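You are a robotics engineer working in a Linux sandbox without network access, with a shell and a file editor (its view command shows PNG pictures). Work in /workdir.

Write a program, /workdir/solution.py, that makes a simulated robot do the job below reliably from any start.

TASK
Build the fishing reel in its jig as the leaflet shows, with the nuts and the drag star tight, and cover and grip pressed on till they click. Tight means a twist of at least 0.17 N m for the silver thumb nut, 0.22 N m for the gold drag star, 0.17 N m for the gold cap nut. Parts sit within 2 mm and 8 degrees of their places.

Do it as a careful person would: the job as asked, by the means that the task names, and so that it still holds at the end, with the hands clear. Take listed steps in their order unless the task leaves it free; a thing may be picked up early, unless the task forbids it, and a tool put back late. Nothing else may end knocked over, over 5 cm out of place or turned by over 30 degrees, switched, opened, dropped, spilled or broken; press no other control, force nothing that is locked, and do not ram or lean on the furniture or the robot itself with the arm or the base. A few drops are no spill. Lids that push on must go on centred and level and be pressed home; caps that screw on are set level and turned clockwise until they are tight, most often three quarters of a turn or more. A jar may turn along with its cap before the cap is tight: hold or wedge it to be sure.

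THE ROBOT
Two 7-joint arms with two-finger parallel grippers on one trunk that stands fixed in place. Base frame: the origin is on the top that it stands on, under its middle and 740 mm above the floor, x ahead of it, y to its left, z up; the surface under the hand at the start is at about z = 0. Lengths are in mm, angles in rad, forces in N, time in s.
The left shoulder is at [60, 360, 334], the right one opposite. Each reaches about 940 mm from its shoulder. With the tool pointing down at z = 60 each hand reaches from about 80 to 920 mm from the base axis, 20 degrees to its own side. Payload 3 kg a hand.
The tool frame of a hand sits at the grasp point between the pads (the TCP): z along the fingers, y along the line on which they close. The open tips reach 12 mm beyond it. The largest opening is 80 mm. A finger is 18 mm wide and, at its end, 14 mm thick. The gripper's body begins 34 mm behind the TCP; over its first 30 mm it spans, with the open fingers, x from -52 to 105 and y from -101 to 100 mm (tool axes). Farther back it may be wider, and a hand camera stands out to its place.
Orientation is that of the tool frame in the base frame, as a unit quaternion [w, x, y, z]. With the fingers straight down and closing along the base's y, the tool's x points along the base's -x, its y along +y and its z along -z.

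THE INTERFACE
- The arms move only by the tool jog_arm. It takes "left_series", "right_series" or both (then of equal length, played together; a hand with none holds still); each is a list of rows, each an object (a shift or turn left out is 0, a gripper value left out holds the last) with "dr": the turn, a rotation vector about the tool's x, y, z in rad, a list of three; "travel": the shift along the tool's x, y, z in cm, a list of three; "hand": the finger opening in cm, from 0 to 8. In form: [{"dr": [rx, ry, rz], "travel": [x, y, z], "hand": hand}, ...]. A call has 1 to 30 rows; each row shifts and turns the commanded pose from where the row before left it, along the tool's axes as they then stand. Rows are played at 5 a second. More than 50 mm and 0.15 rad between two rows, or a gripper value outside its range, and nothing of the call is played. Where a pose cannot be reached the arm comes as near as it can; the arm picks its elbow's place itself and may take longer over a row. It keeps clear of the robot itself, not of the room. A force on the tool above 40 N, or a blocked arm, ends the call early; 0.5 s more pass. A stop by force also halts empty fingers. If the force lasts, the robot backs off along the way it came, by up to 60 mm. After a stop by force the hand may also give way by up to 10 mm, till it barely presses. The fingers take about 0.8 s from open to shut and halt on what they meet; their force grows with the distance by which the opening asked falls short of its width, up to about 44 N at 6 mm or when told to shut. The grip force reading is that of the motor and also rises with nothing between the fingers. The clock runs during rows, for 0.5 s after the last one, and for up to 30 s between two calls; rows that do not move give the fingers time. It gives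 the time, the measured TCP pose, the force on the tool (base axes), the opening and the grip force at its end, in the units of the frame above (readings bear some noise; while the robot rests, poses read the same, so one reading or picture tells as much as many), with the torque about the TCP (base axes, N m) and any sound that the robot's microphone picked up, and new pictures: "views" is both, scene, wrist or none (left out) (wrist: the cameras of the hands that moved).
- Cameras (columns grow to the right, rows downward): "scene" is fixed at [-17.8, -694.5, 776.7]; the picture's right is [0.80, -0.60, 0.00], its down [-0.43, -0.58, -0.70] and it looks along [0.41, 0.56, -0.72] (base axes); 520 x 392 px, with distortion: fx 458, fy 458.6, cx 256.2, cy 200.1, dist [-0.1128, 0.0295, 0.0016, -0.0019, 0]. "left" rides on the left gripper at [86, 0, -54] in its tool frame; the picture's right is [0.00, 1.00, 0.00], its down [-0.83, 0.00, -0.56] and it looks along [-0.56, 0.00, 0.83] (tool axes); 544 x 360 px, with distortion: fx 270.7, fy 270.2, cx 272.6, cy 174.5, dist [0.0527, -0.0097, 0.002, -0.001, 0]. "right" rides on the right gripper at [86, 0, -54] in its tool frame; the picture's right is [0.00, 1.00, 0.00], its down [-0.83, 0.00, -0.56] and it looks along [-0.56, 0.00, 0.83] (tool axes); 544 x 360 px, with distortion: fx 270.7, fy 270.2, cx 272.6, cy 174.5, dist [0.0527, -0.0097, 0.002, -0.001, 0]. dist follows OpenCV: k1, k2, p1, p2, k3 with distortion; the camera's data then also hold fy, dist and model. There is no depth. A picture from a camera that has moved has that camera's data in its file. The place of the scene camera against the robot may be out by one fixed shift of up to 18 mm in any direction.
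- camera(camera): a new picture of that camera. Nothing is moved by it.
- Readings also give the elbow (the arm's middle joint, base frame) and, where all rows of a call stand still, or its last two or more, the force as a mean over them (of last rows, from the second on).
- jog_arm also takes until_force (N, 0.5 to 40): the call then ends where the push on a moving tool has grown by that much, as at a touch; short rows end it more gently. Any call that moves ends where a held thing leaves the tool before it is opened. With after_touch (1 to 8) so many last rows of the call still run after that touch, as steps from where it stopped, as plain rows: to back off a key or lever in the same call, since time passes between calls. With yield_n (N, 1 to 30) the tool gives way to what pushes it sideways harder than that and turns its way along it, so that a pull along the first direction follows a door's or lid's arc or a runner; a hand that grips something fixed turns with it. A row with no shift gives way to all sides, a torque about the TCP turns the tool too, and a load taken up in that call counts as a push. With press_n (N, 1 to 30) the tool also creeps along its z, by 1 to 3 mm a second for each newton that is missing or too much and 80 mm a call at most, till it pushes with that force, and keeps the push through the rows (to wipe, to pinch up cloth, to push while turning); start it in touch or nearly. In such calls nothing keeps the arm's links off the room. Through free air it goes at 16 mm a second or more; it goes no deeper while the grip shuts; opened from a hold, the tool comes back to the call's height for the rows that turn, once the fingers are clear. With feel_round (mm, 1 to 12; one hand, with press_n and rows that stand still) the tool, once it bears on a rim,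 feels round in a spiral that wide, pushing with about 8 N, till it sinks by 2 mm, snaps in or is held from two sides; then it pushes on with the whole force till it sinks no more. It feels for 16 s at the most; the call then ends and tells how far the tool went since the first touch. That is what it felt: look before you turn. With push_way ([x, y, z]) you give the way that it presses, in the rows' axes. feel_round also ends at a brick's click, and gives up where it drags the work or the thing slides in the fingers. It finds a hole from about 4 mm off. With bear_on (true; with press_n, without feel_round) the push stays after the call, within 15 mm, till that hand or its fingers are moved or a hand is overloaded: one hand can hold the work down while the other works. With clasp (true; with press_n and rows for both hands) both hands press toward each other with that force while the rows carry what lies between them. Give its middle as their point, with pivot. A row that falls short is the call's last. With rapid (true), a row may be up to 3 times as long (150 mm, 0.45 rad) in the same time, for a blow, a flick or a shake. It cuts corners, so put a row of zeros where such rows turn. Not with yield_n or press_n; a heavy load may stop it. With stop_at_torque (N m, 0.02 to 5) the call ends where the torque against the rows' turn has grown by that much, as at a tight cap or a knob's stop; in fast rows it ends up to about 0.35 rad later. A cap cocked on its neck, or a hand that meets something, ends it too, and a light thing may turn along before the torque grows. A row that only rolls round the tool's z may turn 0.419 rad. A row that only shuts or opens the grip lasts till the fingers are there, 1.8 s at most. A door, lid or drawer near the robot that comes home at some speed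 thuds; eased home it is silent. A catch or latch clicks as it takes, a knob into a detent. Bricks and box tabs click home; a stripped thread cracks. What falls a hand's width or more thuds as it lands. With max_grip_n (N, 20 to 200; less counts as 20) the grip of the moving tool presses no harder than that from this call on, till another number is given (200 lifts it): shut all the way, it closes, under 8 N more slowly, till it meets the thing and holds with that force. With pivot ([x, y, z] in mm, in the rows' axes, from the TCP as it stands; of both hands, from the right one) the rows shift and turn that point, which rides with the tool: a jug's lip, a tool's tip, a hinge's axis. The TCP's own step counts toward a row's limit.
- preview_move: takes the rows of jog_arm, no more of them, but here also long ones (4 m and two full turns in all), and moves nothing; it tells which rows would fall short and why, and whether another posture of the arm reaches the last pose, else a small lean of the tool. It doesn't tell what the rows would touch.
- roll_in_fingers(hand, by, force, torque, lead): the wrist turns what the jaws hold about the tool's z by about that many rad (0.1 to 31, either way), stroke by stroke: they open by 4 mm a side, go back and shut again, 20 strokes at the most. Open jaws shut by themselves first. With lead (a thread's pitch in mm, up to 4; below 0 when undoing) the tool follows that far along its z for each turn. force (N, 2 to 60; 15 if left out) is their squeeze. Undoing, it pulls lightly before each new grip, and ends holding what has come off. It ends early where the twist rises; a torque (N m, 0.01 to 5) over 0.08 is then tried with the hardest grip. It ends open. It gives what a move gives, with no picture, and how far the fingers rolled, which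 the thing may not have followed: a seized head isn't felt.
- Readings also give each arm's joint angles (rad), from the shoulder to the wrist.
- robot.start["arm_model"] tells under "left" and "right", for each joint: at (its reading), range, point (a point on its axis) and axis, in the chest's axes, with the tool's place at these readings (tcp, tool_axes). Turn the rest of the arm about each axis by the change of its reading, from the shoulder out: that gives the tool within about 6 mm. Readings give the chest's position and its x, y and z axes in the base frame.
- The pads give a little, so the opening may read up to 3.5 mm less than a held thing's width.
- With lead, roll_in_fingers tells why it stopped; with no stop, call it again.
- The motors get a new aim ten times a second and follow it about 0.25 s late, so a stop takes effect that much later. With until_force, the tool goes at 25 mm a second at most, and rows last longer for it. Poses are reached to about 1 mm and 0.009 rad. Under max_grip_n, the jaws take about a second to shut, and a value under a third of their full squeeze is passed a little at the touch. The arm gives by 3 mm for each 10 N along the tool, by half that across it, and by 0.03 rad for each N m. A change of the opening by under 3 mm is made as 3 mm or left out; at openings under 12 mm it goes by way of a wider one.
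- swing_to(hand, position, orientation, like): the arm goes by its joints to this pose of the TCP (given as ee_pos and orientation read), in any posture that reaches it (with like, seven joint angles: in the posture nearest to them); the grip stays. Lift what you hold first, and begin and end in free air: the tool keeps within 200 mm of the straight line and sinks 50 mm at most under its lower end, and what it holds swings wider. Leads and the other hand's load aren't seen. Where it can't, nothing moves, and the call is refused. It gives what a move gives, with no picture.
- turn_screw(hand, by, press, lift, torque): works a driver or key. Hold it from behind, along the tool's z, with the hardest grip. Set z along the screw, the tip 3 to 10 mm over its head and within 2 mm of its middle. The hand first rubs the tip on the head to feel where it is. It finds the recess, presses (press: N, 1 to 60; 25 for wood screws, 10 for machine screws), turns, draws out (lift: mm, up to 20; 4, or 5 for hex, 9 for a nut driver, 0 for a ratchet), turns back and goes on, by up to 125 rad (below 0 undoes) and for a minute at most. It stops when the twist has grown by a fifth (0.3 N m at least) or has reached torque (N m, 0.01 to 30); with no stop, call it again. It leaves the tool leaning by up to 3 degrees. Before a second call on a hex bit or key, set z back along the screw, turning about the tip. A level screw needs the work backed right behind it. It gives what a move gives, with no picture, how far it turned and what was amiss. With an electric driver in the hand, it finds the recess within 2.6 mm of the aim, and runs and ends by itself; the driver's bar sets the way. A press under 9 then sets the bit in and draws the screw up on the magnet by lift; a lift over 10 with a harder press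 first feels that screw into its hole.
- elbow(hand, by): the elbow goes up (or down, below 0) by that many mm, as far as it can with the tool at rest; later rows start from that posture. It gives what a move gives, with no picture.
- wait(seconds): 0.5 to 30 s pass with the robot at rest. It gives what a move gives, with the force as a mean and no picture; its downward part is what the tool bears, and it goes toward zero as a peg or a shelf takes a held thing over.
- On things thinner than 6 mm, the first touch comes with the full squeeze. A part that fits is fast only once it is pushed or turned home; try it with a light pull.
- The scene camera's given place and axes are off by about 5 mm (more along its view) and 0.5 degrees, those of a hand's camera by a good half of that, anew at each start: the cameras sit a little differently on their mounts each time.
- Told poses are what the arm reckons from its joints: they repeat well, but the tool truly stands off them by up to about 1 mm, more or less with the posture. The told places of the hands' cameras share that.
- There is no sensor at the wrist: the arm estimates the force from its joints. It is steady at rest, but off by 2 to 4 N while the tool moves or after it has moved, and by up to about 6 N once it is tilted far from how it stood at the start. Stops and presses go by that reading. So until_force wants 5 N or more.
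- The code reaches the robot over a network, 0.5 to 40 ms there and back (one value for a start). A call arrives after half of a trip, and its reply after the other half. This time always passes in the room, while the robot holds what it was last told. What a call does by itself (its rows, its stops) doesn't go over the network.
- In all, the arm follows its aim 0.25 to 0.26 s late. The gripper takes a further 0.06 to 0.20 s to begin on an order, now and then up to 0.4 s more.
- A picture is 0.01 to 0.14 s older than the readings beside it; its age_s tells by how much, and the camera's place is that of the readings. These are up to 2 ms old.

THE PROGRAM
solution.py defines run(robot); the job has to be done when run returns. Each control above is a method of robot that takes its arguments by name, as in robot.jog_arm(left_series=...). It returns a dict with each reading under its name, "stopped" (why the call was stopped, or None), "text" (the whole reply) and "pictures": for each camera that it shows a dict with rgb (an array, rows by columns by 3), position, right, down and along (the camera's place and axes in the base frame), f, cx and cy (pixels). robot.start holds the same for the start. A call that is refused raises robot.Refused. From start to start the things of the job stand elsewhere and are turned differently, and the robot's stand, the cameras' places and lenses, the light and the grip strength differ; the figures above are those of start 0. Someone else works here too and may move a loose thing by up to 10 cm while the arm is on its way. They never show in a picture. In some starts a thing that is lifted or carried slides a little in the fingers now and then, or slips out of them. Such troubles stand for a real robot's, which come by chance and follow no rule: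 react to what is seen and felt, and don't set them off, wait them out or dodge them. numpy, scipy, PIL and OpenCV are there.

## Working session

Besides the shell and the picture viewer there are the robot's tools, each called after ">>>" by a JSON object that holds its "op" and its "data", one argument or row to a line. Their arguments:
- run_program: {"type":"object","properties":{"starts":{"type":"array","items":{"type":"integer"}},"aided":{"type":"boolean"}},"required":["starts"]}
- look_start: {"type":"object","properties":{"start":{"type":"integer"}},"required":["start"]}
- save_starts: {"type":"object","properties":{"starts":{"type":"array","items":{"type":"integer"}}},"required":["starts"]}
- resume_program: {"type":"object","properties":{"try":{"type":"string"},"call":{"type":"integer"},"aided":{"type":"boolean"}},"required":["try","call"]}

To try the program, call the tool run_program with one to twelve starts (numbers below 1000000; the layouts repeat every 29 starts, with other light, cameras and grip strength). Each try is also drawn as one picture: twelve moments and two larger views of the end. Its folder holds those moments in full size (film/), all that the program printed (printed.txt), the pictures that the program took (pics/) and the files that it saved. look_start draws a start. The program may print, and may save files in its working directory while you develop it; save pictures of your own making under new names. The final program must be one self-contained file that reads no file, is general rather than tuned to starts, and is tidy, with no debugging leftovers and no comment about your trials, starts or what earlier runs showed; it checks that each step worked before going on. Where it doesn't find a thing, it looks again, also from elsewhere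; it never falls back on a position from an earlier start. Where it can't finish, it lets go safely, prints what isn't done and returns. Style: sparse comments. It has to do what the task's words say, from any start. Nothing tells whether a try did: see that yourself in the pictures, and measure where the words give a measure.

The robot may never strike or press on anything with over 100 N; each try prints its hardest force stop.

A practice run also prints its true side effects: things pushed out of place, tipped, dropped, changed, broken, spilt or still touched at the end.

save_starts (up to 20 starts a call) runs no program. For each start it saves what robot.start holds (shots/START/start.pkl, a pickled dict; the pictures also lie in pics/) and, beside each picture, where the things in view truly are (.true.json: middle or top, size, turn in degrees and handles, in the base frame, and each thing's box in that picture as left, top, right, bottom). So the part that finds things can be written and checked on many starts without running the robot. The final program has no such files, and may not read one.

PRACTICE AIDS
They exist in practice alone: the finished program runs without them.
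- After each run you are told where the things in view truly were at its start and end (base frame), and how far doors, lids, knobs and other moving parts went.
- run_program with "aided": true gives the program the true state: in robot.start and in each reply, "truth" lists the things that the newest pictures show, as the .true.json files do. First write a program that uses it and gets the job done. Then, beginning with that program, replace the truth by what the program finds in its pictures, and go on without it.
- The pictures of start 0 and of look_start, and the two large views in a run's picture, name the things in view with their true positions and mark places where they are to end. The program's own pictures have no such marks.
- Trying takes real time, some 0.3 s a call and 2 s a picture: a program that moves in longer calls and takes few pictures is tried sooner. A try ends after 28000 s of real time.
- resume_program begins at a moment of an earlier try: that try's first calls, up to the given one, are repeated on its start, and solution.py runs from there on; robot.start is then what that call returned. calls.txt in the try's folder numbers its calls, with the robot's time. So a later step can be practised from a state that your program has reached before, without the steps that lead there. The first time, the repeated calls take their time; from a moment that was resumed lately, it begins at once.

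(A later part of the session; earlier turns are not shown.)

```bash
cd /workdir; ls; ls dev; wc -l dev/*.py; cat dev/build.sh; ls runs 2>/dev/null | tail -20
```

```text
__pycache__
dev
pics
runs
shots
solution.py
start0
arm.py
bench.py
build.sh
devlib.py
devrun.py
exp.py
fake.py
find.py
geo.py
grasp.py
hand.py
kin.py
load.py
match.py
mos.py
old
parts.py
plan.py
room.py
scout.py
shape.py
show.py
steps.py
t_find.py
view.py
work.py
   239 dev/arm.py
   134 dev/bench.py
    65 dev/devlib.py
    15 dev/devrun.py
    13 dev/exp.py
    23 dev/fake.py
   193 dev/find.py
    77 dev/geo.py
   192 dev/grasp.py
    65 dev/hand.py
    66 dev/kin.py
    38 dev/load.py
    96 dev/match.py
    12 dev/mos.py
    69 dev/parts.py
   172 dev/plan.py
   113 dev/room.py
    99 dev/scout.py
   166 dev/shape.py
    28 dev/show.py
    62 dev/steps.py
    21 dev/t_find.py
   141 dev/view.py
   289 dev/work.py
  2388 total
#!/bin/bash
cd /workdir/dev; : > ../solution.py
for f in geo shape parts steps view hand kin room arm match find scout plan grasp bench work "$@"; do cat $f.py >> ../solution.py; printf '\n\n' >> ../solution.py; done
python3 -m py_compile ../solution.py
028_start38
028_start43
028_start45
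029_start9
030_start38
031_start38
032_start30
032_start32
032_start33
032_start35
032_start36
032_start39
033_start0
034_start41
034_start42
034_start44
034_start46
034_start47
034_start72
034_start74
```

```bash
cd /workdir/dev; cat work.py
```

```text
class Fitting:
    """One step of the leaflet, and how far it has got."""

    def __init__(self, step, bench):
        self.step, self.kind, self.bench, self.room = step, step.kind, bench, bench.room
        self.planner = Planner(bench.arms, self.room)
        self.host = next(thing for thing in self.room.built if thing.kind == step.host)
        self.depth = step.entry - step.seat
        self.part = self.plan = self.twin = self.left_at = None
        self.fast, self.regrasps, self.regrips, self.patience = False, 0, 0, 24
        self.doubts, self.room.voids = [], []
        for arm in bench.arms:
            arm.shunned, arm.clicks, arm.daring = [], 0, 0

    @property
    def seat(self):
        at = apply(self.host.pose, np.array([*self.step.at, self.step.entry - self.host.pose[2, 3]]))
        return pose([*at[:2], self.step.seat]) @ spin(yaw_of(self.host.pose))

    def complete(self):
        trouble = None
        while self.patience > 0:
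            self.patience -= 1
            try:
                if trouble:
                    self.recover()
                trouble = None
                if self.left_at is None:
                    self.fetch()
                elif self.verify():
                    return
            except Trouble as cause:
                log("TROUBLE", cause)  #D
                trouble = cause
                for arm in self.bench.arms:
                    arm.daring = min(arm.daring + 7 * isinstance(cause, Cramped), 14)
        self.recover()
        raise trouble or Trouble(f"the {self.kind} does not go into its place")

    def recover(self):
        """Get the hands empty and clear."""
        for arm in self.bench.arms:
            arm.call("wait", seconds=1.0)
            part, slipped = arm.load, arm.lost_load
            if slipped or (arm.shut and not part):
                arm.let_go(0)
            arm.withdraw()
            if slipped and self.left_at is None:
                self.bench.missing.append(part.kind)
                self.bench.look_round(arm.tool[:3, 3])
            elif arm.load:
                self.left_at = None
                self.set_down(arm)

    def fetch(self):
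        """Bring the part to its place, or else to one where it can be taken better."""
        loose = [part for part in self.room.parts if part.kind == self.kind]
        if not loose:
            self.patience -= 3
            return self.bench.search(self.kind)
        part = self.part = self.part if self.part in loose else loose[0]
        views = self.bench.inspect(part)
        if not views:
            self.bench.look_round(part.middle)
            return self.room.voids.append(part.middle)
        for view in views: note(view, "inspect", [part])  #D
        t0 = time.process_time()  #D
        plan, direct = self.choose(part)
        log("plan", part.kind, part.middle, np.degrees(tilt_of(part.pose)), off_truth(part), direct, plan.cost, plan.arm.hand, "drop", plan.drop, "hold", plan.hold[:3, 3], "lean", np.degrees(np.arcsin(plan.hold[2, 0])), "cpu", time.process_time() - t0)  #D
        self.pick(part, plan, views)
        if direct:
            self.plan, self.twin = plan, inv(self.seat) @ plan.goal
            self.mount()
        else:
            self.set_down(plan.arm)

    def choose(self, part):
        """A plan, and whether it ends on the reel. What must go on level is taken there only from a level rest."""
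        screw = self.step.finish == "screw"
        if tilt_of(part.pose) < 0.05 or self.regrasps > 2 or not (screw or self.kind == "head plate"):
            goals = self.seat @ twins(self.kind, 36 if screw else None)
            roll = (2 if self.kind in SPINS else 1.2) * STROKE * screw
            plan = self.planner.plan(part, goals, self.step.lean, self.step.drop, self.depth + 20, roll, 9 + 3 * self.regrasps)
            if plan:
                return plan, True
        for down in downs_of(part):
            goals, prices = self.planner.rest_goals(part, down)
            plan = self.planner.plan(part, goals, drop=3, prices=prices)
            if plan:
                return plan, False
        raise Cramped(f"the {self.kind} cannot be taken hold of")

    def pick(self, part, plan, earlier):
        arm, part.pose = plan.arm, plan.pick @ inv(plan.hold)
        arm.grip(plan.gap)
        views = self.bench.stereo(arm, shifted(plan.pick, Z * HOVER), plan.pick_joints, part.middle, [part])
        before, (fit, shown) = self.bench.shown(part, earlier)[0], self.bench.shown(part, views[-1:])
        doubted = sum(np.linalg.norm(part.middle - place) < 5 for place in self.doubts)
        log("  there?", before, fit, shown, vanished(part, views[-1:]), doubted)  #D
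        if shown > 0.3 and doubted < int(fit < 0.5 * before) + vanished(part, views[-1:]):
            note(views[-1], "moved", [part])  #D
            self.doubts.append(part.middle)
            raise Trouble(f"the {self.kind} seems to have been moved")
        self.bench.review(views, part)
        self.bench.shown(part, earlier + views)
        before = part.middle  #D
        settle(part, earlier + views, self.room, [0.8] * len(earlier) + [0.08] * len(views))
        log("  pick shift", part.middle - before, "tilt", np.degrees(tilt_of(part.pose)), off_truth(part), "q", quality(part, views), [sharpness(part.shape, part.pose, [v]) for v in earlier + views])  #D
        for view in views: note(view, "pick", [part])  #D
        arm.shunned.append(plan.pick_joints)
        arm.take(part, plan.hold, plan.width)
        arm.shunned.pop()
        arm.move(shifted(arm.aim, Z * HOVER), step=12)
        arm.withdraw()

    def set_down(self, arm):
        part, (goal, q) = arm.load, self.planner.put_down(arm)
        arm.hover_over(goal @ inv(arm.load_pose), q, 25)
        arm.has_slid(arm.look())
        tool, height = goal @ inv(arm.load_pose), arm.aim[2, 3]
        arm.move(pose([*tool[:2, 3], height], tool[:3, :3]), shifted(tool, Z * 10), until_force=12)
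        arm.jog(shifted(tool, -Z * 2), step=2, until_force=6)
        log("  set down", goal[:3, 3], arm.tool[2, 3] - tool[2, 3])  #D
        part.pose, self.regrasps = goal, self.regrasps + 1
        self.room.parts.append(part)
        arm.let_go(height)

    def find_host(self, views, stiffness=0.7):
        """Fit the reel to these pictures: it has some play in its jig, and turns a little when a thread is tightened."""
        room, host, arm = self.room, self.host, self.plan.arm
        group = [host] if host.kind == "crank" else room.built
        body = [thing for thing in group if thing is host or thing is not self.part and thing.kind not in ("star", "crank")]
        before = host.pose  #D
        for view in views:
            held = [Thing(self.kind, view.tool @ arm.load_pose)] if arm.load else []
            view.screen(held + [thing for thing in room.built if thing.middle[2] > host.pose[2, 3] and thing not in body])
        shape, place = Assembly(body, host.pose), host.pose
        spread, reaches = (1, 1, 0.5, 0.001, 0.001, 0.03), (3, 2, 1.5, 1.5)
        if host.kind == "tail plate":
            jig = refine(room.jig.shape, room.jig.pose, views, (1, 1, 0.5, 0.001, 0.001, 0.003), reaches, 0.08)
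            place, room.jig.pose = jig @ inv(room.jig.pose) @ place, jig
        fits = [refine(shape, place @ spin(deg(angle)), views, spread, reaches, 0.08) for angle in (0, -3, 3, -6, 6)]
        marks = [sharpness(shape, fit, views) - stiffness * abs(yaw_of(fit @ inv(place))) for fit in fits]
        if max(marks) < 0.14:
            self.patience -= 6
            raise Trouble("the reel does not stand in its jig as it should")
        change = refine(shape, fits[np.argmax(marks)], views, spread, reaches[2:], 0.08) @ inv(host.pose)
        for thing in group:
            thing.pose = change @ thing.pose
        log("  host", host.kind, host.pose[:3, 3] - before[:3, 3], np.degrees(rotvec(host.pose[:3, :3] @ before[:3, :3].T)), marks, "yaw", np.degrees(yaw_of(host.pose)), off_truth(host))  #D
        for view in views: note(view, "host", body)  #D

    def mount(self):
        arm, clear = self.plan.arm, self.depth + self.step.clear
        hover, q = arm.lowest_hover(self.seat @ self.twin @ inv(arm.load_pose), self.plan.place_joints, clear + 17)
        views = self.bench.stereo(arm, hover, q, self.seat[:3, 3] + Z * self.depth, [self.host, self.room.jig])
        self.left_at, self.fast = clear, False
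        arm.has_slid(views[-1])
        self.find_host(views)
        for _ in range(3):
            tool = self.seat @ self.twin @ inv(arm.load_pose)
            over = pose([*tool[:2, 3], max(arm.aim[2, 3], tool[2, 3] + clear)], tool[:3, :3])
            arm.move(over, shifted(tool, Z * clear), step=5, until_force=10)
            if not arm.has_slid(arm.look()):
                break
        self.insert()

    def insert(self):
        """Lower the held part onto its seat, feeling for the way in where it bears on a rim, and make it fast."""
        arm, finish, part = self.plan.arm, self.step.finish, self.part
        tool, clear = self.seat @ self.twin @ inv(arm.load_pose), self.depth + self.step.clear
        release = 0 if finish else max(self.plan.drop, 3)
        inside = tool[2, 3] + max(self.depth - 1.5, release + 1.5)
        for _ in range(4):
            if arm.lower(tool[2, 3] + release) or arm.tool[2, 3] < inside or not arm.feel(tool[:2, 3]):
                break
        log("  inserted", arm.tool[:3, 3] - tool[:3, 3], "drop", self.plan.drop, "inside", inside - tool[2, 3])  #D
        if arm.tool[2, 3] > inside + 2.5 * (finish == "screw"):
            raise Trouble(f"the {self.kind} does not go in")
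        *aside, self.left_at = (arm.tool - tool)[:3, 3]
        arm.load, part.pose, self.fast = None, shifted(self.seat @ self.twin, np.array([*aside, 0])), False
        self.room.built.append(part)
        self.fast = arm.screw(part, self.plan.hold, self.plan.width) if finish == "screw" else not finish
        arm.let_go(tool[2, 3] + clear + 17)
        if finish == "click":
            arm.press(self.seat[:3, 3] + Z * part.shape.high[2], 24 * (self.kind == "cover"))
            self.fast = arm.clicks > 0

    def locate(self, views):
        """Where close pictures show the part on its seat or over it, and whether it is over it."""
        part, arm = self.part, self.plan.arm
        self.room.remove(part)
        part.pose = self.seat
        self.room.built.append(part)
        for slope in (50, 35):
            views += self.bench.scout.look_at(part.middle, 160, views, slope, None if len(views) > 1 else [arm], [part])
        if not views:
            raise Trouble(f"the {self.kind} cannot be looked at")
        views = views[-2:]
        self.find_host(views, 0.1 if self.step.finish == "screw" else 0.7)
        part.pose = self.seat
        self.bench.shown(part, views)
        turns = spin(deg(np.arange(0, 72, 3) if self.kind == "star" else np.zeros(1)))
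        places = shifted(part.pose @ turns, np.arange(0, min(self.left_at + 12, self.depth + 8), 1.5)[:, None, None] * Z)
        evidence, most, shown = tally(part.shape, places.reshape(-1, 4, 4), views).reshape(3, len(places), -1)
        scores = evidence / np.maximum(most, 1) * np.minimum(shown, 1)
        places, tilt = places[np.arange(len(places)), scores.argmax(1)], 0.06 if self.kind == "crank" else 0.02
        fits = [refine(part.shape, places[k], views, (0.7, 0.7, 0.5, tilt, tilt, 0.03), (3, 2, 1.5))
                for k in (0, *(2 + np.argsort(-scores.max(1)[2:])[:4]))]
        fits = fits[:1] + [fit for fit in fits[1:] if fit[2, 3] > self.step.seat + 3]
        marks = np.array([likeness(self.kind, fit, views) for fit in fits])
        best = (marks - 0.05 * (np.arange(len(fits)) > 0)).argmax()
        log("  check", [f[2, 3] - self.step.seat for f in fits], marks, best, fits[best][:3, 3] - self.seat[:3, 3], "true", off_truth(Thing(self.kind, fits[best])))  #D
        for view in views: note(view, "check", [Thing(self.kind, fits[best])])  #D
        proud = self.step.finish == "screw" and fits[best][2, 3] > self.step.seat + 1
        return fits[best] if marks[best] > 0.33 else None, best > 0 or proud

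    def verify(self):
        """Whether the part is home; if it is not, go on with it from where it is."""
        part, views = self.part, []
        place, hanging = self.locate(views)
        if place is None:
            place, hanging = self.locate(views)
        if place is None:
            self.left_at = None
            if self.strayed() or not self.fast:
                return False
            self.bench.keep(part, self.room.built)
            place, hanging = part.pose, False
        out_of_reach = place[2, 3] - self.step.seat < self.plan.drop - 1 or self.regrips > 2
        if (self.fast and out_of_reach) if hanging else (self.fast or not self.step.finish):
            if self.kind in ("star", "crank"):
                part.pose = pose(self.seat[:3, 3]) @ spin(yaw_of(place))
            if self.kind == "head plate":
                self.room.built[-1] = Thing("frame", part.pose)
            return True
        self.regrip(place)
        return False

    def strayed(self):
        """Count the part as missing; whether it then turns up near the reel."""
        self.bench.lose(self.part)
        self.room.voids.append(self.part.middle)
        known = list(self.room.parts)
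        self.bench.look_round(self.part.middle)
        return any(self.bench.inspect(part) for part in list(self.room.parts) if part.kind == self.kind and part not in known)

    def regrip(self, place):
        arm, part, self.regrips = self.plan.arm, self.part, self.regrips + 1
        if self.kind == "star":
            self.twin = spin(-(yaw_of(self.seat @ self.twin @ inv(place)) % STROKE)) @ self.twin
        part.pose = shifted(self.seat @ self.twin, place[:3, 3] - self.seat[:3, 3])
        arm.grip(self.plan.width + 7)
        arm.hover_over(part.pose @ self.plan.hold, self.plan.place_joints, 35)
        arm.take(part, self.plan.hold, self.plan.width)
        self.insert()


def make_bench(robot):
    room, readings = Room(), dict(robot.start)
    left, right = (Hand(robot, readings, hand, room) for hand in ("left", "right"))
    left.other, right.other = right, left
    return Bench([left, right], room)


def retire(arm):
    """Let go of anything that is still held, as low as possible, and take the hand away."""
    with suppress(Trouble):
        if arm.load:
            arm.lower(15)
    with suppress(Trouble):
        if arm.load or arm.shut:
            arm.let_go(0)
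        arm.withdraw()
        arm.park()


def run(robot):
    bench, todo = make_bench(robot), list(STEPS)
    try:
        bench.learn()
        while todo:
            Fitting(todo[0], bench).complete()
            todo.pop(0)
        print("The reel is built.")
    except Exception as trouble:
        print(f"Stopped: {trouble}. Not fitted: {', '.join(step.kind for step in todo)}.")
    for arm in bench.arms:
        retire(arm)
```

```bash
cd /workdir/dev; cat bench.py plan.py
```

```text
class Bench:
    """Keeps track of where things are."""

    def __init__(self, arms, room):
        self.arms, self.room, self.scout = arms, room, Scout(arms, room)
        self.missing = LARGE + SMALL

    def overview(self, shift):
        views = []
        for arm in self.arms:
            for x, y, headings in ((310, 230, [0, 20, -20]), (430, 300, [90, -90, 180])):
                tools = view_poses(np.array([x + shift, arm.side * (y + shift), 0.0]), [480, 430], [10, 0], headings)
                for tool, q in list(zip(*self.scout.stances(arm, tools, (0.0,))[:2]))[:1]:
                    views += self.scout.look_from(arm, tool, q)
        return views

    def find_fixtures(self, views):
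        room, (x, y) = self.room, self.room.jig.pose[:2, 3]
        for view in views:
            view.screen([room.jig, *room.trunk])
        room.boards = [find_fixture(kind, x + np.arange(-90, 220, 15), y + side * np.arange(180, 400, 15), (-10, 0, 10), views)
                       for kind, side in (("left board", 1), ("right board", -1))]
        room.leaflet = find_fixture("leaflet", x + np.arange(100, 330, 15), y + np.arange(-200, 200, 15), (-8, 0, 8), views,
                                    pose(rot=turn(X * np.pi / 2)))
        for view in views:
            view.screen([room.jig, room.leaflet, *room.trunk])
        room.mat = find_mat(views, room.jig.pose[:3, 3])

    def learn(self):
        room, views = self.room, []
        for arm in self.arms:
            arm.jog(shifted(arm.tool, Z * max(0, 400 - arm.tool[2, 3])))
        for arm in sorted(self.arms, key=lambda a: a.side * a.tool[1, 3]):
            arm.park()
        for shift in (0, -50, 50):
            views += self.overview(shift)
            room.jig = find_fixture("jig", range(150, 480, 12), range(-250, 350, 12), (0, 30, 60), views)
            if quality(room.jig, views)[0] > 0.45:
                break
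        else:
            raise Trouble("the jig is not to be seen")
        self.find_fixtures(views)
        for arm in self.arms:
            close = []
            for distance, slope in [(190, 35), (190, 35), (180, 10), (260, 45), (190, 35), (230, 25), (200, 45), (200, 20)]:
                close += self.scout.look_at(room.jig.pose[:3, 3] + 60 * Z, distance, close, slope, [arm], [room.jig])
                if len(close) >= 5 and calibrate(room.jig, close) > 0.3:
                    break
            else:
                raise Trouble("the jig does not look as it should")
        self.find_fixtures(views)
        room.built.append(Thing("tail plate", room.jig.pose))
        self.search()

    def claim(self, views):
        """Look for the missing parts in these pictures."""
        for _ in range(3 if views else 0):
            for kinds in [[kind] for kind in LARGE if kind in self.missing] + [[kind for kind in self.missing if kind in SMALL]]:
                for part in find_parts(kinds, views, self.room) if kinds else ():
                    self.keep(part, self.room.parts)
                    log("  found", part.kind, part.middle, np.degrees(tilt_of(part.pose)), part.score, off_truth(part))  #D

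    def search(self, kind=None):
        """Look all over the bench for a missing part, or for all of them."""
        for offset in (0, 40, 20):
            if kind in self.missing if kind else self.missing:
                log("  survey for", kind, self.missing)  #D
                self.claim(self.scout.survey(offset=offset))
        if kind in self.missing:
            self.room.voids.clear()

    def look_round(self, place):
        views = []
        for _ in range(3):
            views += self.scout.look_at([*place[:2], 10], 300, views, 20)
        self.claim(views)

    def lose(self, part):
        self.room.remove(part)
        self.missing.append(part.kind)

    def keep(self, part, group):
        self.missing.remove(part.kind)
        group.append(part)

    def shown(self, thing, views):
        for view in views:
            view.screen(self.room.things([thing]), thing)
        return quality(thing, views)

    def review(self, views, target):
        """Follow any neighbour of the target that these pictures show to have been moved."""
        for part in [p for p in self.room.parts if p is not target and np.linalg.norm(p.middle - target.middle) < 130]:
            if self.shown(part, views)[1] > 0.7 and vanished(part, views):
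                self.lose(part)
                for found in find_parts([part.kind], views, self.room):
                    log("  review", part.kind, part.middle, found.middle)  #D
                    if 10 < np.linalg.norm(found.middle - part.middle) < 120 and quality(found, views)[0] > 0.35:
                        self.keep(found, self.room.parts)
                        raise Trouble(f"the {part.kind} was moved")
                self.keep(part, self.room.parts)

    def inspect(self, part):
        """Find the part afresh in close pictures, and return them; none if it is not there."""
        views = []
        for slope in (40, 15, 40)[:2 + (self.room.plain_floor(part, part) is None or tilt_of(part.pose) > 0.1)]:
            views += self.scout.look_at(part.middle, 150 + part.shape.radius, views, slope, without=[part])
        self.lose(part)
        for found in find_parts([part.kind], views, self.room, part.middle) if views else ():
            self.shown(found, views)
            if sharpness(part.shape, settle(found, views, self.room).pose, views) > 0.08:
                part.pose = found.pose
                self.keep(part, self.room.parts)
                self.review(views, part)
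                return views
        for view in views: note(view, "gone", [part])  #D
        log("  gone", part.kind, part.middle, off_truth(part))  #D
        return []

    def stereo(self, arm, tool, q, target, without=()):
        """Two pictures of the target with the hand turned alike: one from aside, then one from the tool pose."""
        shifts = lattice(range(-75, 76, 25), range(-75, 76, 25), [10, 40, 80, 120]).reshape(-1, 3)
        tools = shifted(tool, np.vstack([np.zeros(3), shifts]))
        joints, slack = arm.chain.solve(tools, q, rounds=20)
        ways = unit(from_tools(tools, CAMERA[None])[:, 0] - target)
        rim = target + np.vstack([14 * np.eye(3), -14 * np.eye(3)[:2]])
        screens = [t for t in self.room.things(without) if np.linalg.norm(t.middle - target) < 120 + t.shape.radius]
        worth = np.minimum(np.arccos(np.clip(ways @ ways[0], -1, 1)), 0.55) + 0.3 * ways[:, 2]
        worth += self.scout.sees(arm, joints, tools, rim, screens).mean(1) - np.linalg.norm(tools[:, :3, 3] - target, axis=1) / 600
        worth[(slack < 0.05) | (arm.free_room(joints, arm.other.home) < 18)] = -np.inf
        views = self.scout.look_from(arm, tools[worth.argmax()], joints[worth.argmax()]) if worth.max() > -np.inf else []
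        arm.other.park()
        arm.travel(joints[0], tool)
        return views + [arm.look()]
Plan = namedtuple("Plan", "cost arm width gap pick pick_joints goal place_joints drop hold")
RISES = np.array([0, 3, 6, 10, 14, 18, 23, 28, 34, 41, 50, 62, 76, 92, 110.0])
HOVER, STROKE = 45.0, deg(72)


@cache
def holds_of(kind, site, lean):
    """The site's frames, and the ways to set the leaning pads on it: cost, tool pose, and the frames that allow it."""
    frames = pose([*site.at, 0]) @ spin(deg(site.azimuths))
    offsets = lattice(np.arange(-9, 10, 3), [0], np.arange(site.low - 10, site.high + 13, 1.5)).reshape(-1, 3)
    tools = pose(offsets, turn(Y * deg(lean)) @ DOWN)
    line = into_tools(tools, np.arange(site.low + 0.25, site.high, 0.5)[:, None] * Z)
    touch = (np.abs(line[..., 0]) < 7.5) & (np.abs(line[..., 2] - 2) < 9.6)
    share = np.minimum(touch.sum(1) / 2 / min(site.high - site.low, 15), 1)
    middle = (line * touch[..., None]).sum(1) / np.maximum(touch.sum(1), 1)[:, None]
    costs = site.cost + 3 * (1 - share) + 0.08 * np.abs(middle[:, 0]) + 0.04 * np.abs(middle[:, 2] - 2)
    holds = []
    for i in sorted(np.flatnonzero(share > 0.4), key=lambda i: costs[i]):
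        fits = hand_distance(into_tools(frames @ tools[i], shape_of(kind).shell), site.width + 4).min(1) > 1.4
        holds += [(costs[i], tools[i], fits)] * bool(fits.any())
    return frames, holds


def downs_of(part):
    """Ways for a part to rest: as usual, else on its side."""
    sides = [down for down in part.shape.rests if abs(down @ usual_down(part.kind)) < 0.5]
    return usual_down(part.kind), *[down if part.kind in SPINS else unit(down * [1, 0, 1]) for down in sides[:1]]


def squeeze_cost(room, over):
    return np.where((room > 0.8) & (over > 0.3), 0.5 * np.maximum(0, 4 - room) ** 1.5 + np.maximum(0, 2 - over), np.inf)


class Planner:
    """Finds an arm and a hold with which a part can be both picked up and set down."""

    def __init__(self, arms, room):
        self.arms, self.room = arms, room

    def reach(self, arm, tools, rise, roll=0.0):
        """Postures for the tool poses from which the arm can rise and roll on, and their costs."""
        flat = tools.reshape(-1, 4, 4)
        q, cost = np.zeros((len(flat), 7)), np.full(len(flat), np.inf)
        stretch = np.linalg.norm(flat[:, :3, 3] - arm.chain.point[0], axis=1)
        ok = (flat[:, 2, 2] < -0.4) & (stretch < 900)
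        if ok.any():
            q[ok], cost[ok] = arm.postures(flat[ok])
        cost += np.maximum(0, stretch - 600) / 200
        for turning in range(1 + bool(roll)):
            ok = np.isfinite(cost)
            if ok.any():
                there, slack = arm.chain.rolled(q[ok], roll) if turning else arm.chain.solve(shifted(flat[ok], Z * rise), q[ok], rounds=16)
                fine = (slack > 0.05 + 0.25 * turning) & (arm.link_room(there, arm.other.home) > 2)
                cost[ok] += np.where(fine, 4 * np.maximum(0, 0.25 - slack), np.inf)
        return q.reshape(*tools.shape[:-2], 7), cost.reshape(tools.shape[:-2])

    def swept(self, tools, gap, points, rises):
        """The cost of each tool pose at each rise, for a hand that comes straight down to it."""
        room, over = self.room.hand_room(shifted(tools[:, None], rises[:, None] * Z).reshape(-1, 4, 4), gap, points, 6.0)
        room = np.minimum.accumulate(room.reshape(len(tools), -1)[:, ::-1], 1)[:, ::-1]
        return squeeze_cost(room, over.reshape(room.shape))

    def pick_costs(self, tools, width, part, others):
        gaps = np.minimum(width + np.array([14, 7]), 80)
        costs = [self.swept(tools, gap, np.vstack([others, part.points]), np.array([0, 12, 27, HOVER]))[:, 0] for gap in gaps]
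        shut = self.swept(tools, width, others, np.zeros(1))[:, 0]
        return np.min(costs, 0) + shut / 2, gaps[np.argmin(costs, 0)]

    def place_costs(self, tools, width, others, drop, roll, limit=np.inf):
        gap, costs = min(width + 6, 80), np.full((len(tools), len(RISES)), np.inf)
        ok = self.swept(tools, gap, others, RISES[RISES <= drop][-1:])[:, 0] < limit
        if ok.any():
            costs[ok] = self.swept(tools[ok], gap, others, RISES) + np.where(RISES <= drop, 0.06 * RISES, np.inf)
            for angle in np.linspace(0, roll, 4)[1:] if roll else ():
                costs[ok, 0] = np.maximum(costs[ok, 0], self.swept(tools[ok] @ spin(angle), gap, others, RISES[:1])[:, 0])
        return costs.min(1), RISES[costs.argmin(1)]

    def plan(self, part, goals, lean=0, drop=0, rise=HOVER, roll=0.0, limit=np.inf, prices=0.0):
        """The best way to bring the part to one of the goals, or None."""
        uphill = np.arctan2(part.pose[2, 1], part.pose[2, 0]) * (part.kind not in SPINS)
        starts, best = part.pose @ spin(uphill) @ twins(part.kind), None
        others = self.room.points([part])
        ends = [others[cKDTree(places[:, :3, 3]).query(others)[0] < 260] for places in (starts, goals)]
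        leans = [0] if roll else (-8, *range(-180, 180, 15))
        for price, site, slant in sorted((site.cost + abs(slant - lean) / 20, site, slant) for site in SITES[part.kind] for slant in leans):
            frames = pose([*site.at, 0]) @ spin(deg(site.azimuths))
            sides = [places[:, None] @ frames for places in (starts, goals)]
            rough = [side @ pose(Z * site.high, turn(Y * deg(slant)) @ DOWN) for side in sides]
            if price >= limit or not ((rough[0][..., 2, 2] < -0.4).any(0) & (rough[1][..., 2, 2] < -0.4).any(0)).any():
                continue
            picks = np.array([self.reach(arm, rough[0], HOVER)[1] for arm in self.arms])
            if np.isinf(picks).all():
                continue
            later, places = map(np.array, zip(*(self.reach(arm, rough[1], rise, roll) for arm in self.arms)))
            places += np.reshape(prices, (-1, 1))
            for cost, hold, fits in holds_of(part.kind, site, slant)[1]:
                cost += price - site.cost
                if roll and hold[0, 3]:
                    continue
                up, down = costs = picks + np.where(fits, 0, np.inf), places.copy()
                gap, fall = np.zeros(up.shape[1:]), np.zeros(down.shape[1:])
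                for k in np.argsort([np.isfinite(side).sum() for side in costs]):
                    least = (cost + costs[k] + costs[1 - k].min(1, keepdims=True)).min(0)
                    use = least < limit
                    costs[k][:, ~use], tools = np.inf, sides[k][use] @ hold
                    if use.any():
                        if k:
                            extra, fall[use] = self.place_costs(tools, site.width, ends[1], drop, roll, limit - least[use])
                        else:
                            extra, gap[use] = self.pick_costs(tools, site.width, part, ends[0])
                        costs[k][:, use] += extra
                totals = cost + up.min(1) + down.min(1)
                a, f = np.unravel_index(totals.argmin(), totals.shape)
                if totals[a, f] < limit:
                    s, g = up[a, :, f].argmin(), down[a, :, f].argmin()
                    q, check = self.reach(self.arms[a], sides[0][s, f] @ hold, HOVER)
                    if check < picks[a, s, f] + 2:
                        best = Plan(totals[a, f], self.arms[a], site.width, gap[s, f], sides[0][s, f] @ hold, q,
                                    goals[g], later[a][g, f], fall[g, f], frames[f] @ hold)
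                        limit = best.cost - 0.15
                    else:
                        picks[a, s, f] += 1
        return best

    def spots(self, part, count=3):
        """Level free places in good reach of both arms."""
        cells = lattice(np.arange(150, 520, 15), self.room.jig.pose[1, 3] + np.arange(-360, 361, 15), [0]).reshape(-1, 3)
        size = np.linalg.norm(part.shape.high[:2] - part.shape.middle[:2]) + 6
        cells[:, 2] = self.room.floor(cells, size)
        points = self.room.points([part])
        free = cKDTree(points[points[:, 2] < 110, :2]).query(cells[:, :2])[0] - size
        reach = np.array([np.linalg.norm((cells - arm.chain.point[0])[:, :2], axis=1) for arm in self.arms])
        worth = np.minimum(free, 60) - 0.3 * np.maximum(0, 350 - reach.min(0)) - 0.05 * np.maximum(0, reach.max(0) - 550)
        worth[(cells[:, 2] != self.room.floor(cells, -size)) | (cells[:, 2] > 10) | (free < 10)] = -np.inf
        spots = []
        while len(spots) < count and np.isfinite(worth).any():
            spots.append(cells[worth.argmax()])
            worth[np.linalg.norm(cells - spots[-1], axis=1) < 90] = -np.inf
        return np.array(spots)

    def rest_goals(self, part, down):
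        """Poses in which to let the part go, and their prices: one that is turned far may fall the last of the way."""
        stance, shape, tips = pose(rot=align(down, -Z)), part.shape, [np.zeros(3)]
        corners = apply(stance, shape.corners - shape.centroid)
        feet = corners[corners[:, 2] < corners[:, 2].min() + 0.3]
        for way in (X, -X, Y, -Y)[:(2 + 2 * (part.kind in SPINS)) * int(abs(tilt_of(part.pose) - tilt_of(stance)) > 0.7)]:
            tips.append(np.cross(Z, way) * min(0.55 * np.arctan2((feet @ way).max(), -feet[0, 2]), deg(25)))
        alike = np.eye(4)[None] if abs(down[2]) > 0.9 or part.kind in SPINS else twins(part.kind, 2)
        rots = (spin(deg(np.arange(0, 360, 30)))[:, None, None] @ pose(rot=turn(tips))[:, None] @ stance @ alike).reshape(-1, 4, 4)
        lift = rots[:, :3, :3] @ shape.middle * [-1, -1, 0] - from_tools(rots, shape.corners)[..., 2:].min(1) * Z
        goals = shifted(rots, self.spots(part)[:, None] + lift).reshape(-1, 4, 4)
        prices = 1.5 * (np.arange(len(goals) // len(alike)) % len(tips) > 0) + RANDOM.random(len(goals) // len(alike))
        if len(alike) > 1:
            righting = goals @ pose(shape.middle + 6 * X, turn(Y * deg(60)) @ DOWN)
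            costs = np.array([self.reach(arm, righting, HOVER)[1] for arm in self.arms]).reshape(2, len(prices), -1)
            prices += np.minimum(costs.min(2), 5).sum(0) + np.minimum(costs.min((0, 2)), 10)
        return goals, np.repeat(prices, len(alike))

    def put_down(self, arm):
        """A free place for what the arm holds, and the posture for it."""
        part, others = arm.load, self.room.points()
        for down in (*downs_of(part), max(part.shape.rests, key=lambda d: -(arm.tool @ arm.load_pose)[2, :3] @ d)):
            goals, prices = self.rest_goals(part, down)
            tools = goals @ inv(arm.load_pose)
            q, cost = self.reach(arm, tools, HOVER)
            ok = np.isfinite(cost)
            if ok.any():
                cost[ok] += self.place_costs(tools[ok], arm.gap, others, 3, 0)[0] + 0.1 * np.linalg.norm(q[ok] - arm.joints, axis=1)
                best = (cost + prices).argmin()
                if np.isfinite(cost[best]):
                    return goals[best], q[best]
        raise Cramped(f"there is no place to put the {part.kind} down")
```

```bash
cd /workdir/dev; cat parts.py steps.py geo.py
```

```text
def polar(r, angle):
    return r * np.cos(deg(angle)), r * np.sin(deg(angle))


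LONG_RODS, SHORT_RODS = [polar(44, 110), polar(44, -110)], [polar(44, 30), polar(44, -30)]
SHAFT, PIN, TUBES = (-25.0, 0.0), (62.0, 0.0), [(0.0, 22.0), (0.0, -22.0)]
STAR_ARMS = [hull(circle(3.6, 9, 0), circle(4.3, 22.7, 0)) @ turn(Z * a)[:2, :2].T for a in deg(np.arange(0, 360, 72))]


def bore(top, at=(0.0, 0.0), radius=3.1, chamfer=1.5):
    return lathe(None, (radius + chamfer, 0), (radius, chamfer), (radius, top - chamfer), (radius + chamfer, top), at=at)


HEAD_PLATE = [rod(BLACK, 52, 0, 10), rod(GOLD, 52, 4, 6), rod(SILVER, 6, 10, 59, SHAFT),
              prism(SILVER, oblong(7.8, 5.8, *SHAFT), 59, 66), rod(SILVER, 2.8, 66, 75, SHAFT)]
TAIL_PLATE = [rod(BLACK, 51.8, 18, 27), rod(None, 7.8, 20, 27), *(rod(SILVER, 2.7, 27, 110, at) for at in LONG_RODS),
              *(rod(SILVER, 2.7, 27, 97.5, at) for at in SHORT_RODS)]
SOLIDS = {
    "bush": [lathe(GOLD, (7.3, 0), (7.3, 6.7), (11, 6.7), (11, 16)), lathe(None, (3.3, 0), (3.3, 14.3), (5, 16))],
    "spool": [lathe(SILVER, (3, 0), (3, 5.2), (35.5, 5.2), (35.5, 7.2), (28.7, 10.2), (28.7, 61.5), (35.5, 65), (35.5, 67)),
              rod(BRAID, 28.7, 10.2, 61.5), lathe(None, (28.3, 62.7), (34, 67)),
              lathe(SILVER, (7.2, 62.7), (7.2, 71.8), (3.1, 71.8), (3.1, 91.5))],
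    "pillar": [rod(SILVER, 6.5, 0, 64), bore(64)],
    "foot": [*(rod(SILVER, 6.5, 0, 64, at) for at in TUBES), prism(SILVER, oblong(5, 44, 3), 20, 44),
             prism(SILVER, oblong(12, 20, 11), 24, 40), prism(SILVER, oblong(3.5, 91.5, 17.7), 23, 41),
             *(bore(64, at) for at in TUBES)],
    "head plate": [*HEAD_PLATE, *(rod(None, 2.9, 0, 10, at) for at in LONG_RODS + SHORT_RODS + [(0, 0)])],
    "frame": [*HEAD_PLATE, *(rod(SILVER, 2.7, 10, 18.5, at) for at in LONG_RODS), rod(SILVER, 3.1, 10, 24),
              *(rod(None, 2.9, 6, 10, at) for at in SHORT_RODS)],
    "tail plate": TAIL_PLATE,
    "nut": [lathe(SILVER, (7, 0), (7, 4), (12.6, 4), (12.6, 14)), rod(None, 2.7, 0, 14)],
    "gear": [rod(GOLD, 16.7, 0, 10), bore(10, radius=6.2, chamfer=1)],
    "pinion": [rod(SILVER, 6.5, 0, 12), bore(12, radius=3.2, chamfer=1)],
    "black washer": [rod(BLACK, 15, 0, 2.5), rod(None, 6.1, 0, 2.5)],
    "steel washer": [rod(SILVER, 15, 0, 3), rod(None, 6.3, 0, 3)],
    "sleeve": [lathe(SILVER, (15, 0), (15, 2), (9, 2), (9, 17)), rod(None, 6, 0, 17)],
    "cover": [prism(BLACK, hull(circle(21.4), circle(11.2, 25)), 0, 25), prism(None, hull(circle(19), circle(9, 25)), 0, 22),
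              rod(None, 9.4, 0, 25)],
    "star": [rod(GOLD, 10.4, 0, 11.7), *(prism(GOLD, arm, 2, 10.7) for arm in STAR_ARMS), rod(None, 5.8, 0, 12)],
    "crank": [prism(SILVER, hull(circle(9, -15), circle(9, *PIN)), 0, 8), prism(None, oblong(8.3, 6.3), 0, 8),
              rod(SILVER, 2.8, 8, 29.5, PIN)],
    "cap": [lathe(GOLD, (12.4, 0), (12.4, 10.3), (9.2, 14)), rod(None, 3, 0, 10)],
    "grip": [lathe(BLACK, (7.5, 0), (7.5, 5), (11, 5), (13.4, 8), (13.4, 28), (9.4, 32)), rod(None, 3.1, 0, 24)],
    "jig": [prism(WOOD, hull(*(circle(6, x, y) for x in (-66.5, 66.5) for y in (-66.5, 66.5))), 0, 18),
            *TAIL_PLATE, *(rod(SILVER, 6.1, 18, 24.3, polar(59, a)) for a in (45, 135, 225, 315))],
    "left board": [prism(WOOD, oblong(220, 320), 0, 10), prism(WOOD, oblong(8, 16, -61, 100), 10, 33),
                   rod(WOOD, 10, 10, 18, (-70, -125)), rod(WOOD, 11, 10, 24, (55, 110)),
                   *(rod(WOOD, 2.4, 10, 22, at) for at in ((-72, -60.5), (-72, -5.5), (-78, 78), (-78, 122)))],
    "right board": [prism(WOOD, oblong(220, 320), 0, 10), *(prism(WOOD, oblong(26, 8, 68, y), 10, 18) for y in (-100, -64)),
                    *(lathe(WOOD, (10, 10), (10, 18), (4.5, 18), (4.5, 22), at=(-5, y)) for y in (125, 55, -15)),
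                    rod(WOOD, 2.5, 10, 15, (-75, 125))],
    "post": [rod(BLACK, 51, 0, 75), prism(BLACK, oblong(112, 60, 20), 75, 108), prism(BLACK, oblong(90, 64, -55), 100, 250)],
    "pole": [prism(BLACK, oblong(170, 110, -115), 250, 950)],
    "arm base": [prism(OTHER, hull(circle(72), oblong(26, 192, -8), oblong(2, 136, -140)), 0, 27),
                 prism(OTHER, hull(circle(66), oblong(40, 160, -30), oblong(2, 130, -140)), 27, 80)],
    "leaflet": [prism(OTHER, np.array([[0.0, 0], [193, 0], [134, 265]]), -210, 210)],
}

SEATS = {"pillar": (0, [(-72, -60.5, 10), (-72, -5.5, 10)]), "steel washer": (1, [(-5, 55, 18)]),
         "black washer": (1, [(-5, 125, 18), (-5, -15, 18)])}
LARGE = ["spool", "head plate", "foot", "crank", "cover", "star"]
SMALL = ["bush", "gear", "cap", "pillar", "pillar", "nut", "nut", "pinion", "steel washer", "sleeve",
         "black washer", "black washer", "grip"]


@cache
def shape_of(kind):
    coarse = {"post": 3.0, "pole": 9.0, "arm base": 3.0, "leaflet": 4.0, "left board": 1.0, "right board": 1.0}
    return Shape(*SOLIDS[kind], cell=coarse.get(kind, 0.5), detail=500 if kind in ("jig", *coarse) else 90)
# A line along which the pads may close on a part, and the directions from which they may do so.
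Site = namedtuple("Site", "at width low high azimuths cost", defaults=((0,), 0.0))
AROUND, ACROSS = tuple(range(0, 360, 20)), (0, 180)
SITES = {
    "bush": [Site((0, 0), 22, 6.7, 16)],
    "spool": [Site((0, 0), 6.2, 72, 91), Site((0, 0), 71, 65, 67, cost=3)],
    "pillar": [Site((0, 0), 13, 40, 64)],
    "foot": [Site((0, 0), 57, 40, 64, ACROSS), *(Site(at, 13, 44, 64, AROUND, 4) for at in TUBES)],
    "head plate": [Site(SHAFT, 12, 25, 57, AROUND)],
    "nut": [Site((0, 0), 25, 4, 14)],
    "gear": [Site((0, 0), 34, 0, 10)],
    "pinion": [Site((0, 0), 13.6, 0, 12)],
    "black washer": [Site((0, 0), 30, 0, 2.5)],
    "steel washer": [Site((0, 0), 30, 0, 3)],
    "sleeve": [Site((0, 0), 18, 2, 17)],
    "cover": [Site((0, 0), 43, 5, 25, ACROSS), Site((0, 0), 43, 5, 25, (20, 160, 200, 340), 1),
              Site((7.5, 0), 57, 5, 25, (70, 90, 110, 250, 270, 290), 4)],
    "star": [Site((7, 0), 52, 2, 10.7, ACROSS)],
    "crank": [*(Site((x, 0), 18, 0, 8, ACROSS, abs(x - 14) / 15) for x in (14, 0, 32)), Site(PIN, 5.6, 10, 29, AROUND, 9)],
    "cap": [Site((0, 0), 24.8, 0, 10.3)],
    "grip": [Site((0, 0), 26.8, 8, 28)],
}
SPINS = {"foot": 1, "head plate": 1, "cover": 1, "crank": 1, "star": 5}
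REVERSIBLE = ("pillar", "foot", "gear", "pinion", "black washer", "steel washer")

# The leaflet's steps. Heights of the part's underside over the bench: where it ends, and where it meets its host's rim.
# It comes down from `clear` mm over that rim, with the hand leaning by about `lean`, and may fall the last `drop` mm.
Step = namedtuple("Step", "kind host at seat entry lean drop finish clear", defaults=(0, 0, None, 8))
STEPS = [
    Step("bush", "tail plate", (0, 0), 21, 27.5, -8),
    Step("spool", "tail plate", (0, 0), 24.3, 37, 15),
    Step("foot", "tail plate", (polar(44, 30)[0], 0), 27.6, 97.5, 60, 50),
    *(Step("pillar", "tail plate", at, 27.6, 111, 15, 25) for at in LONG_RODS),
    Step("head plate", "tail plate", (0, 0), 91.7, 111, 15, clear=12),
    *(Step("nut", "frame", at, 101.7, 111, finish="screw") for at in LONG_RODS),
    Step("pinion", "frame", (0, 0), 101.7, 116, 30, 3),
    Step("gear", "frame", SHAFT, 101.7, 150, 30, 20),
    Step("black washer", "frame", SHAFT, 111.7, 150, 30, 15),
    Step("steel washer", "frame", SHAFT, 114.2, 150, 30, 15),
    Step("black washer", "frame", SHAFT, 117, 150, 30, 15),
    Step("sleeve", "frame", SHAFT, 119.5, 150, 30, 10),
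    Step("cover", "frame", SHAFT, 101.7, 116, 15, finish="click"),
    Step("star", "frame", SHAFT, 137, 150, finish="screw"),
    Step("crank", "frame", SHAFT, 150.7, 157.7, 15, clear=15),
    Step("cap", "frame", SHAFT, 158.7, 167.4, finish="screw"),
    Step("grip", "crank", PIN, 158.7, 180.2, finish="click"),
]

# Pitch, and the squeeze at which the pads slip on the part at nearly twice the twist that it needs.
THREADS = {"nut": (1.0, 44), "star": (1.25, 32), "cap": (1.0, 44)}


def usual_down(kind):
    return X if kind == "foot" else -Z


@cache
def twins(kind, spins=None):
    """The turns of a part's own frame that leave it looking the same."""
    turns = spin(np.linspace(0, TURN, spins or SPINS.get(kind, 36), endpoint=False))
    flip = pose(Z * shape_of(kind).high[2], turn(X * np.pi))
    return np.vstack([turns, flip @ turns]) if kind in REVERSIBLE else turns
from collections import namedtuple
from contextlib import suppress
from functools import cache, cached_property, reduce
from itertools import product

import cv2
import numpy as np
from scipy import ndimage
from scipy.optimize import linear_sum_assignment
from scipy.sparse.csgraph import dijkstra
from scipy.spatial import ConvexHull, cKDTree
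from scipy.spatial.transform import Rotation

X, Y, Z = np.eye(3)
DOWN = np.diag([-1.0, 1.0, -1.0])
TURN, deg = 2 * np.pi, np.radians


def unit(v):
    return v / np.maximum(np.linalg.norm(v, axis=-1, keepdims=True), 1e-9)


def wrap(a, period=TURN):
    return (a + period / 2) % period - period / 2


def skew(v):
    return np.array([[0, -v[2], v[1]], [v[2], 0, -v[0]], [-v[1], v[0], 0]])


def turn(v):
    return Rotation.from_rotvec(np.array(v, float)).as_matrix()


def rotvec(rot):
    return Rotation.from_matrix(rot).as_rotvec()


def align(a, b):
    """The smallest turn that takes the direction a to b."""
    axis = np.cross(a, b)
    angle = np.arctan2(np.linalg.norm(axis), np.dot(a, b))
    return turn(unit(axis if axis.any() else np.cross(a, [0.6, 0.8, 0.1])) * angle)


def pose(place=(0, 0, 0), rot=np.eye(3)):
    t = np.tile(np.eye(4), (*np.broadcast_shapes(np.shape(place)[:-1], rot.shape[:-2]), 1, 1))
    t[..., :3, :3], t[..., :3, 3] = rot, place
    return t


def spin(angle):
    return pose(rot=turn(np.multiply.outer(angle, Z)))


def inv(t):
    return np.linalg.inv(t)


def apply(t, points):
    return points @ t[:3, :3].T + t[:3, 3]


def shifted(t, by):
    return pose(t[..., :3, 3] + by, t[..., :3, :3])


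def tilt_of(t):
    return np.arccos(np.clip(t[..., 2, 2], -1, 1))


def yaw_of(t):
    return np.arctan2(t[1, 0] - t[0, 1], t[0, 0] + t[1, 1])


def lattice(*axes):
    return np.stack(np.meshgrid(*axes, indexing="ij"), -1).astype(float)
```

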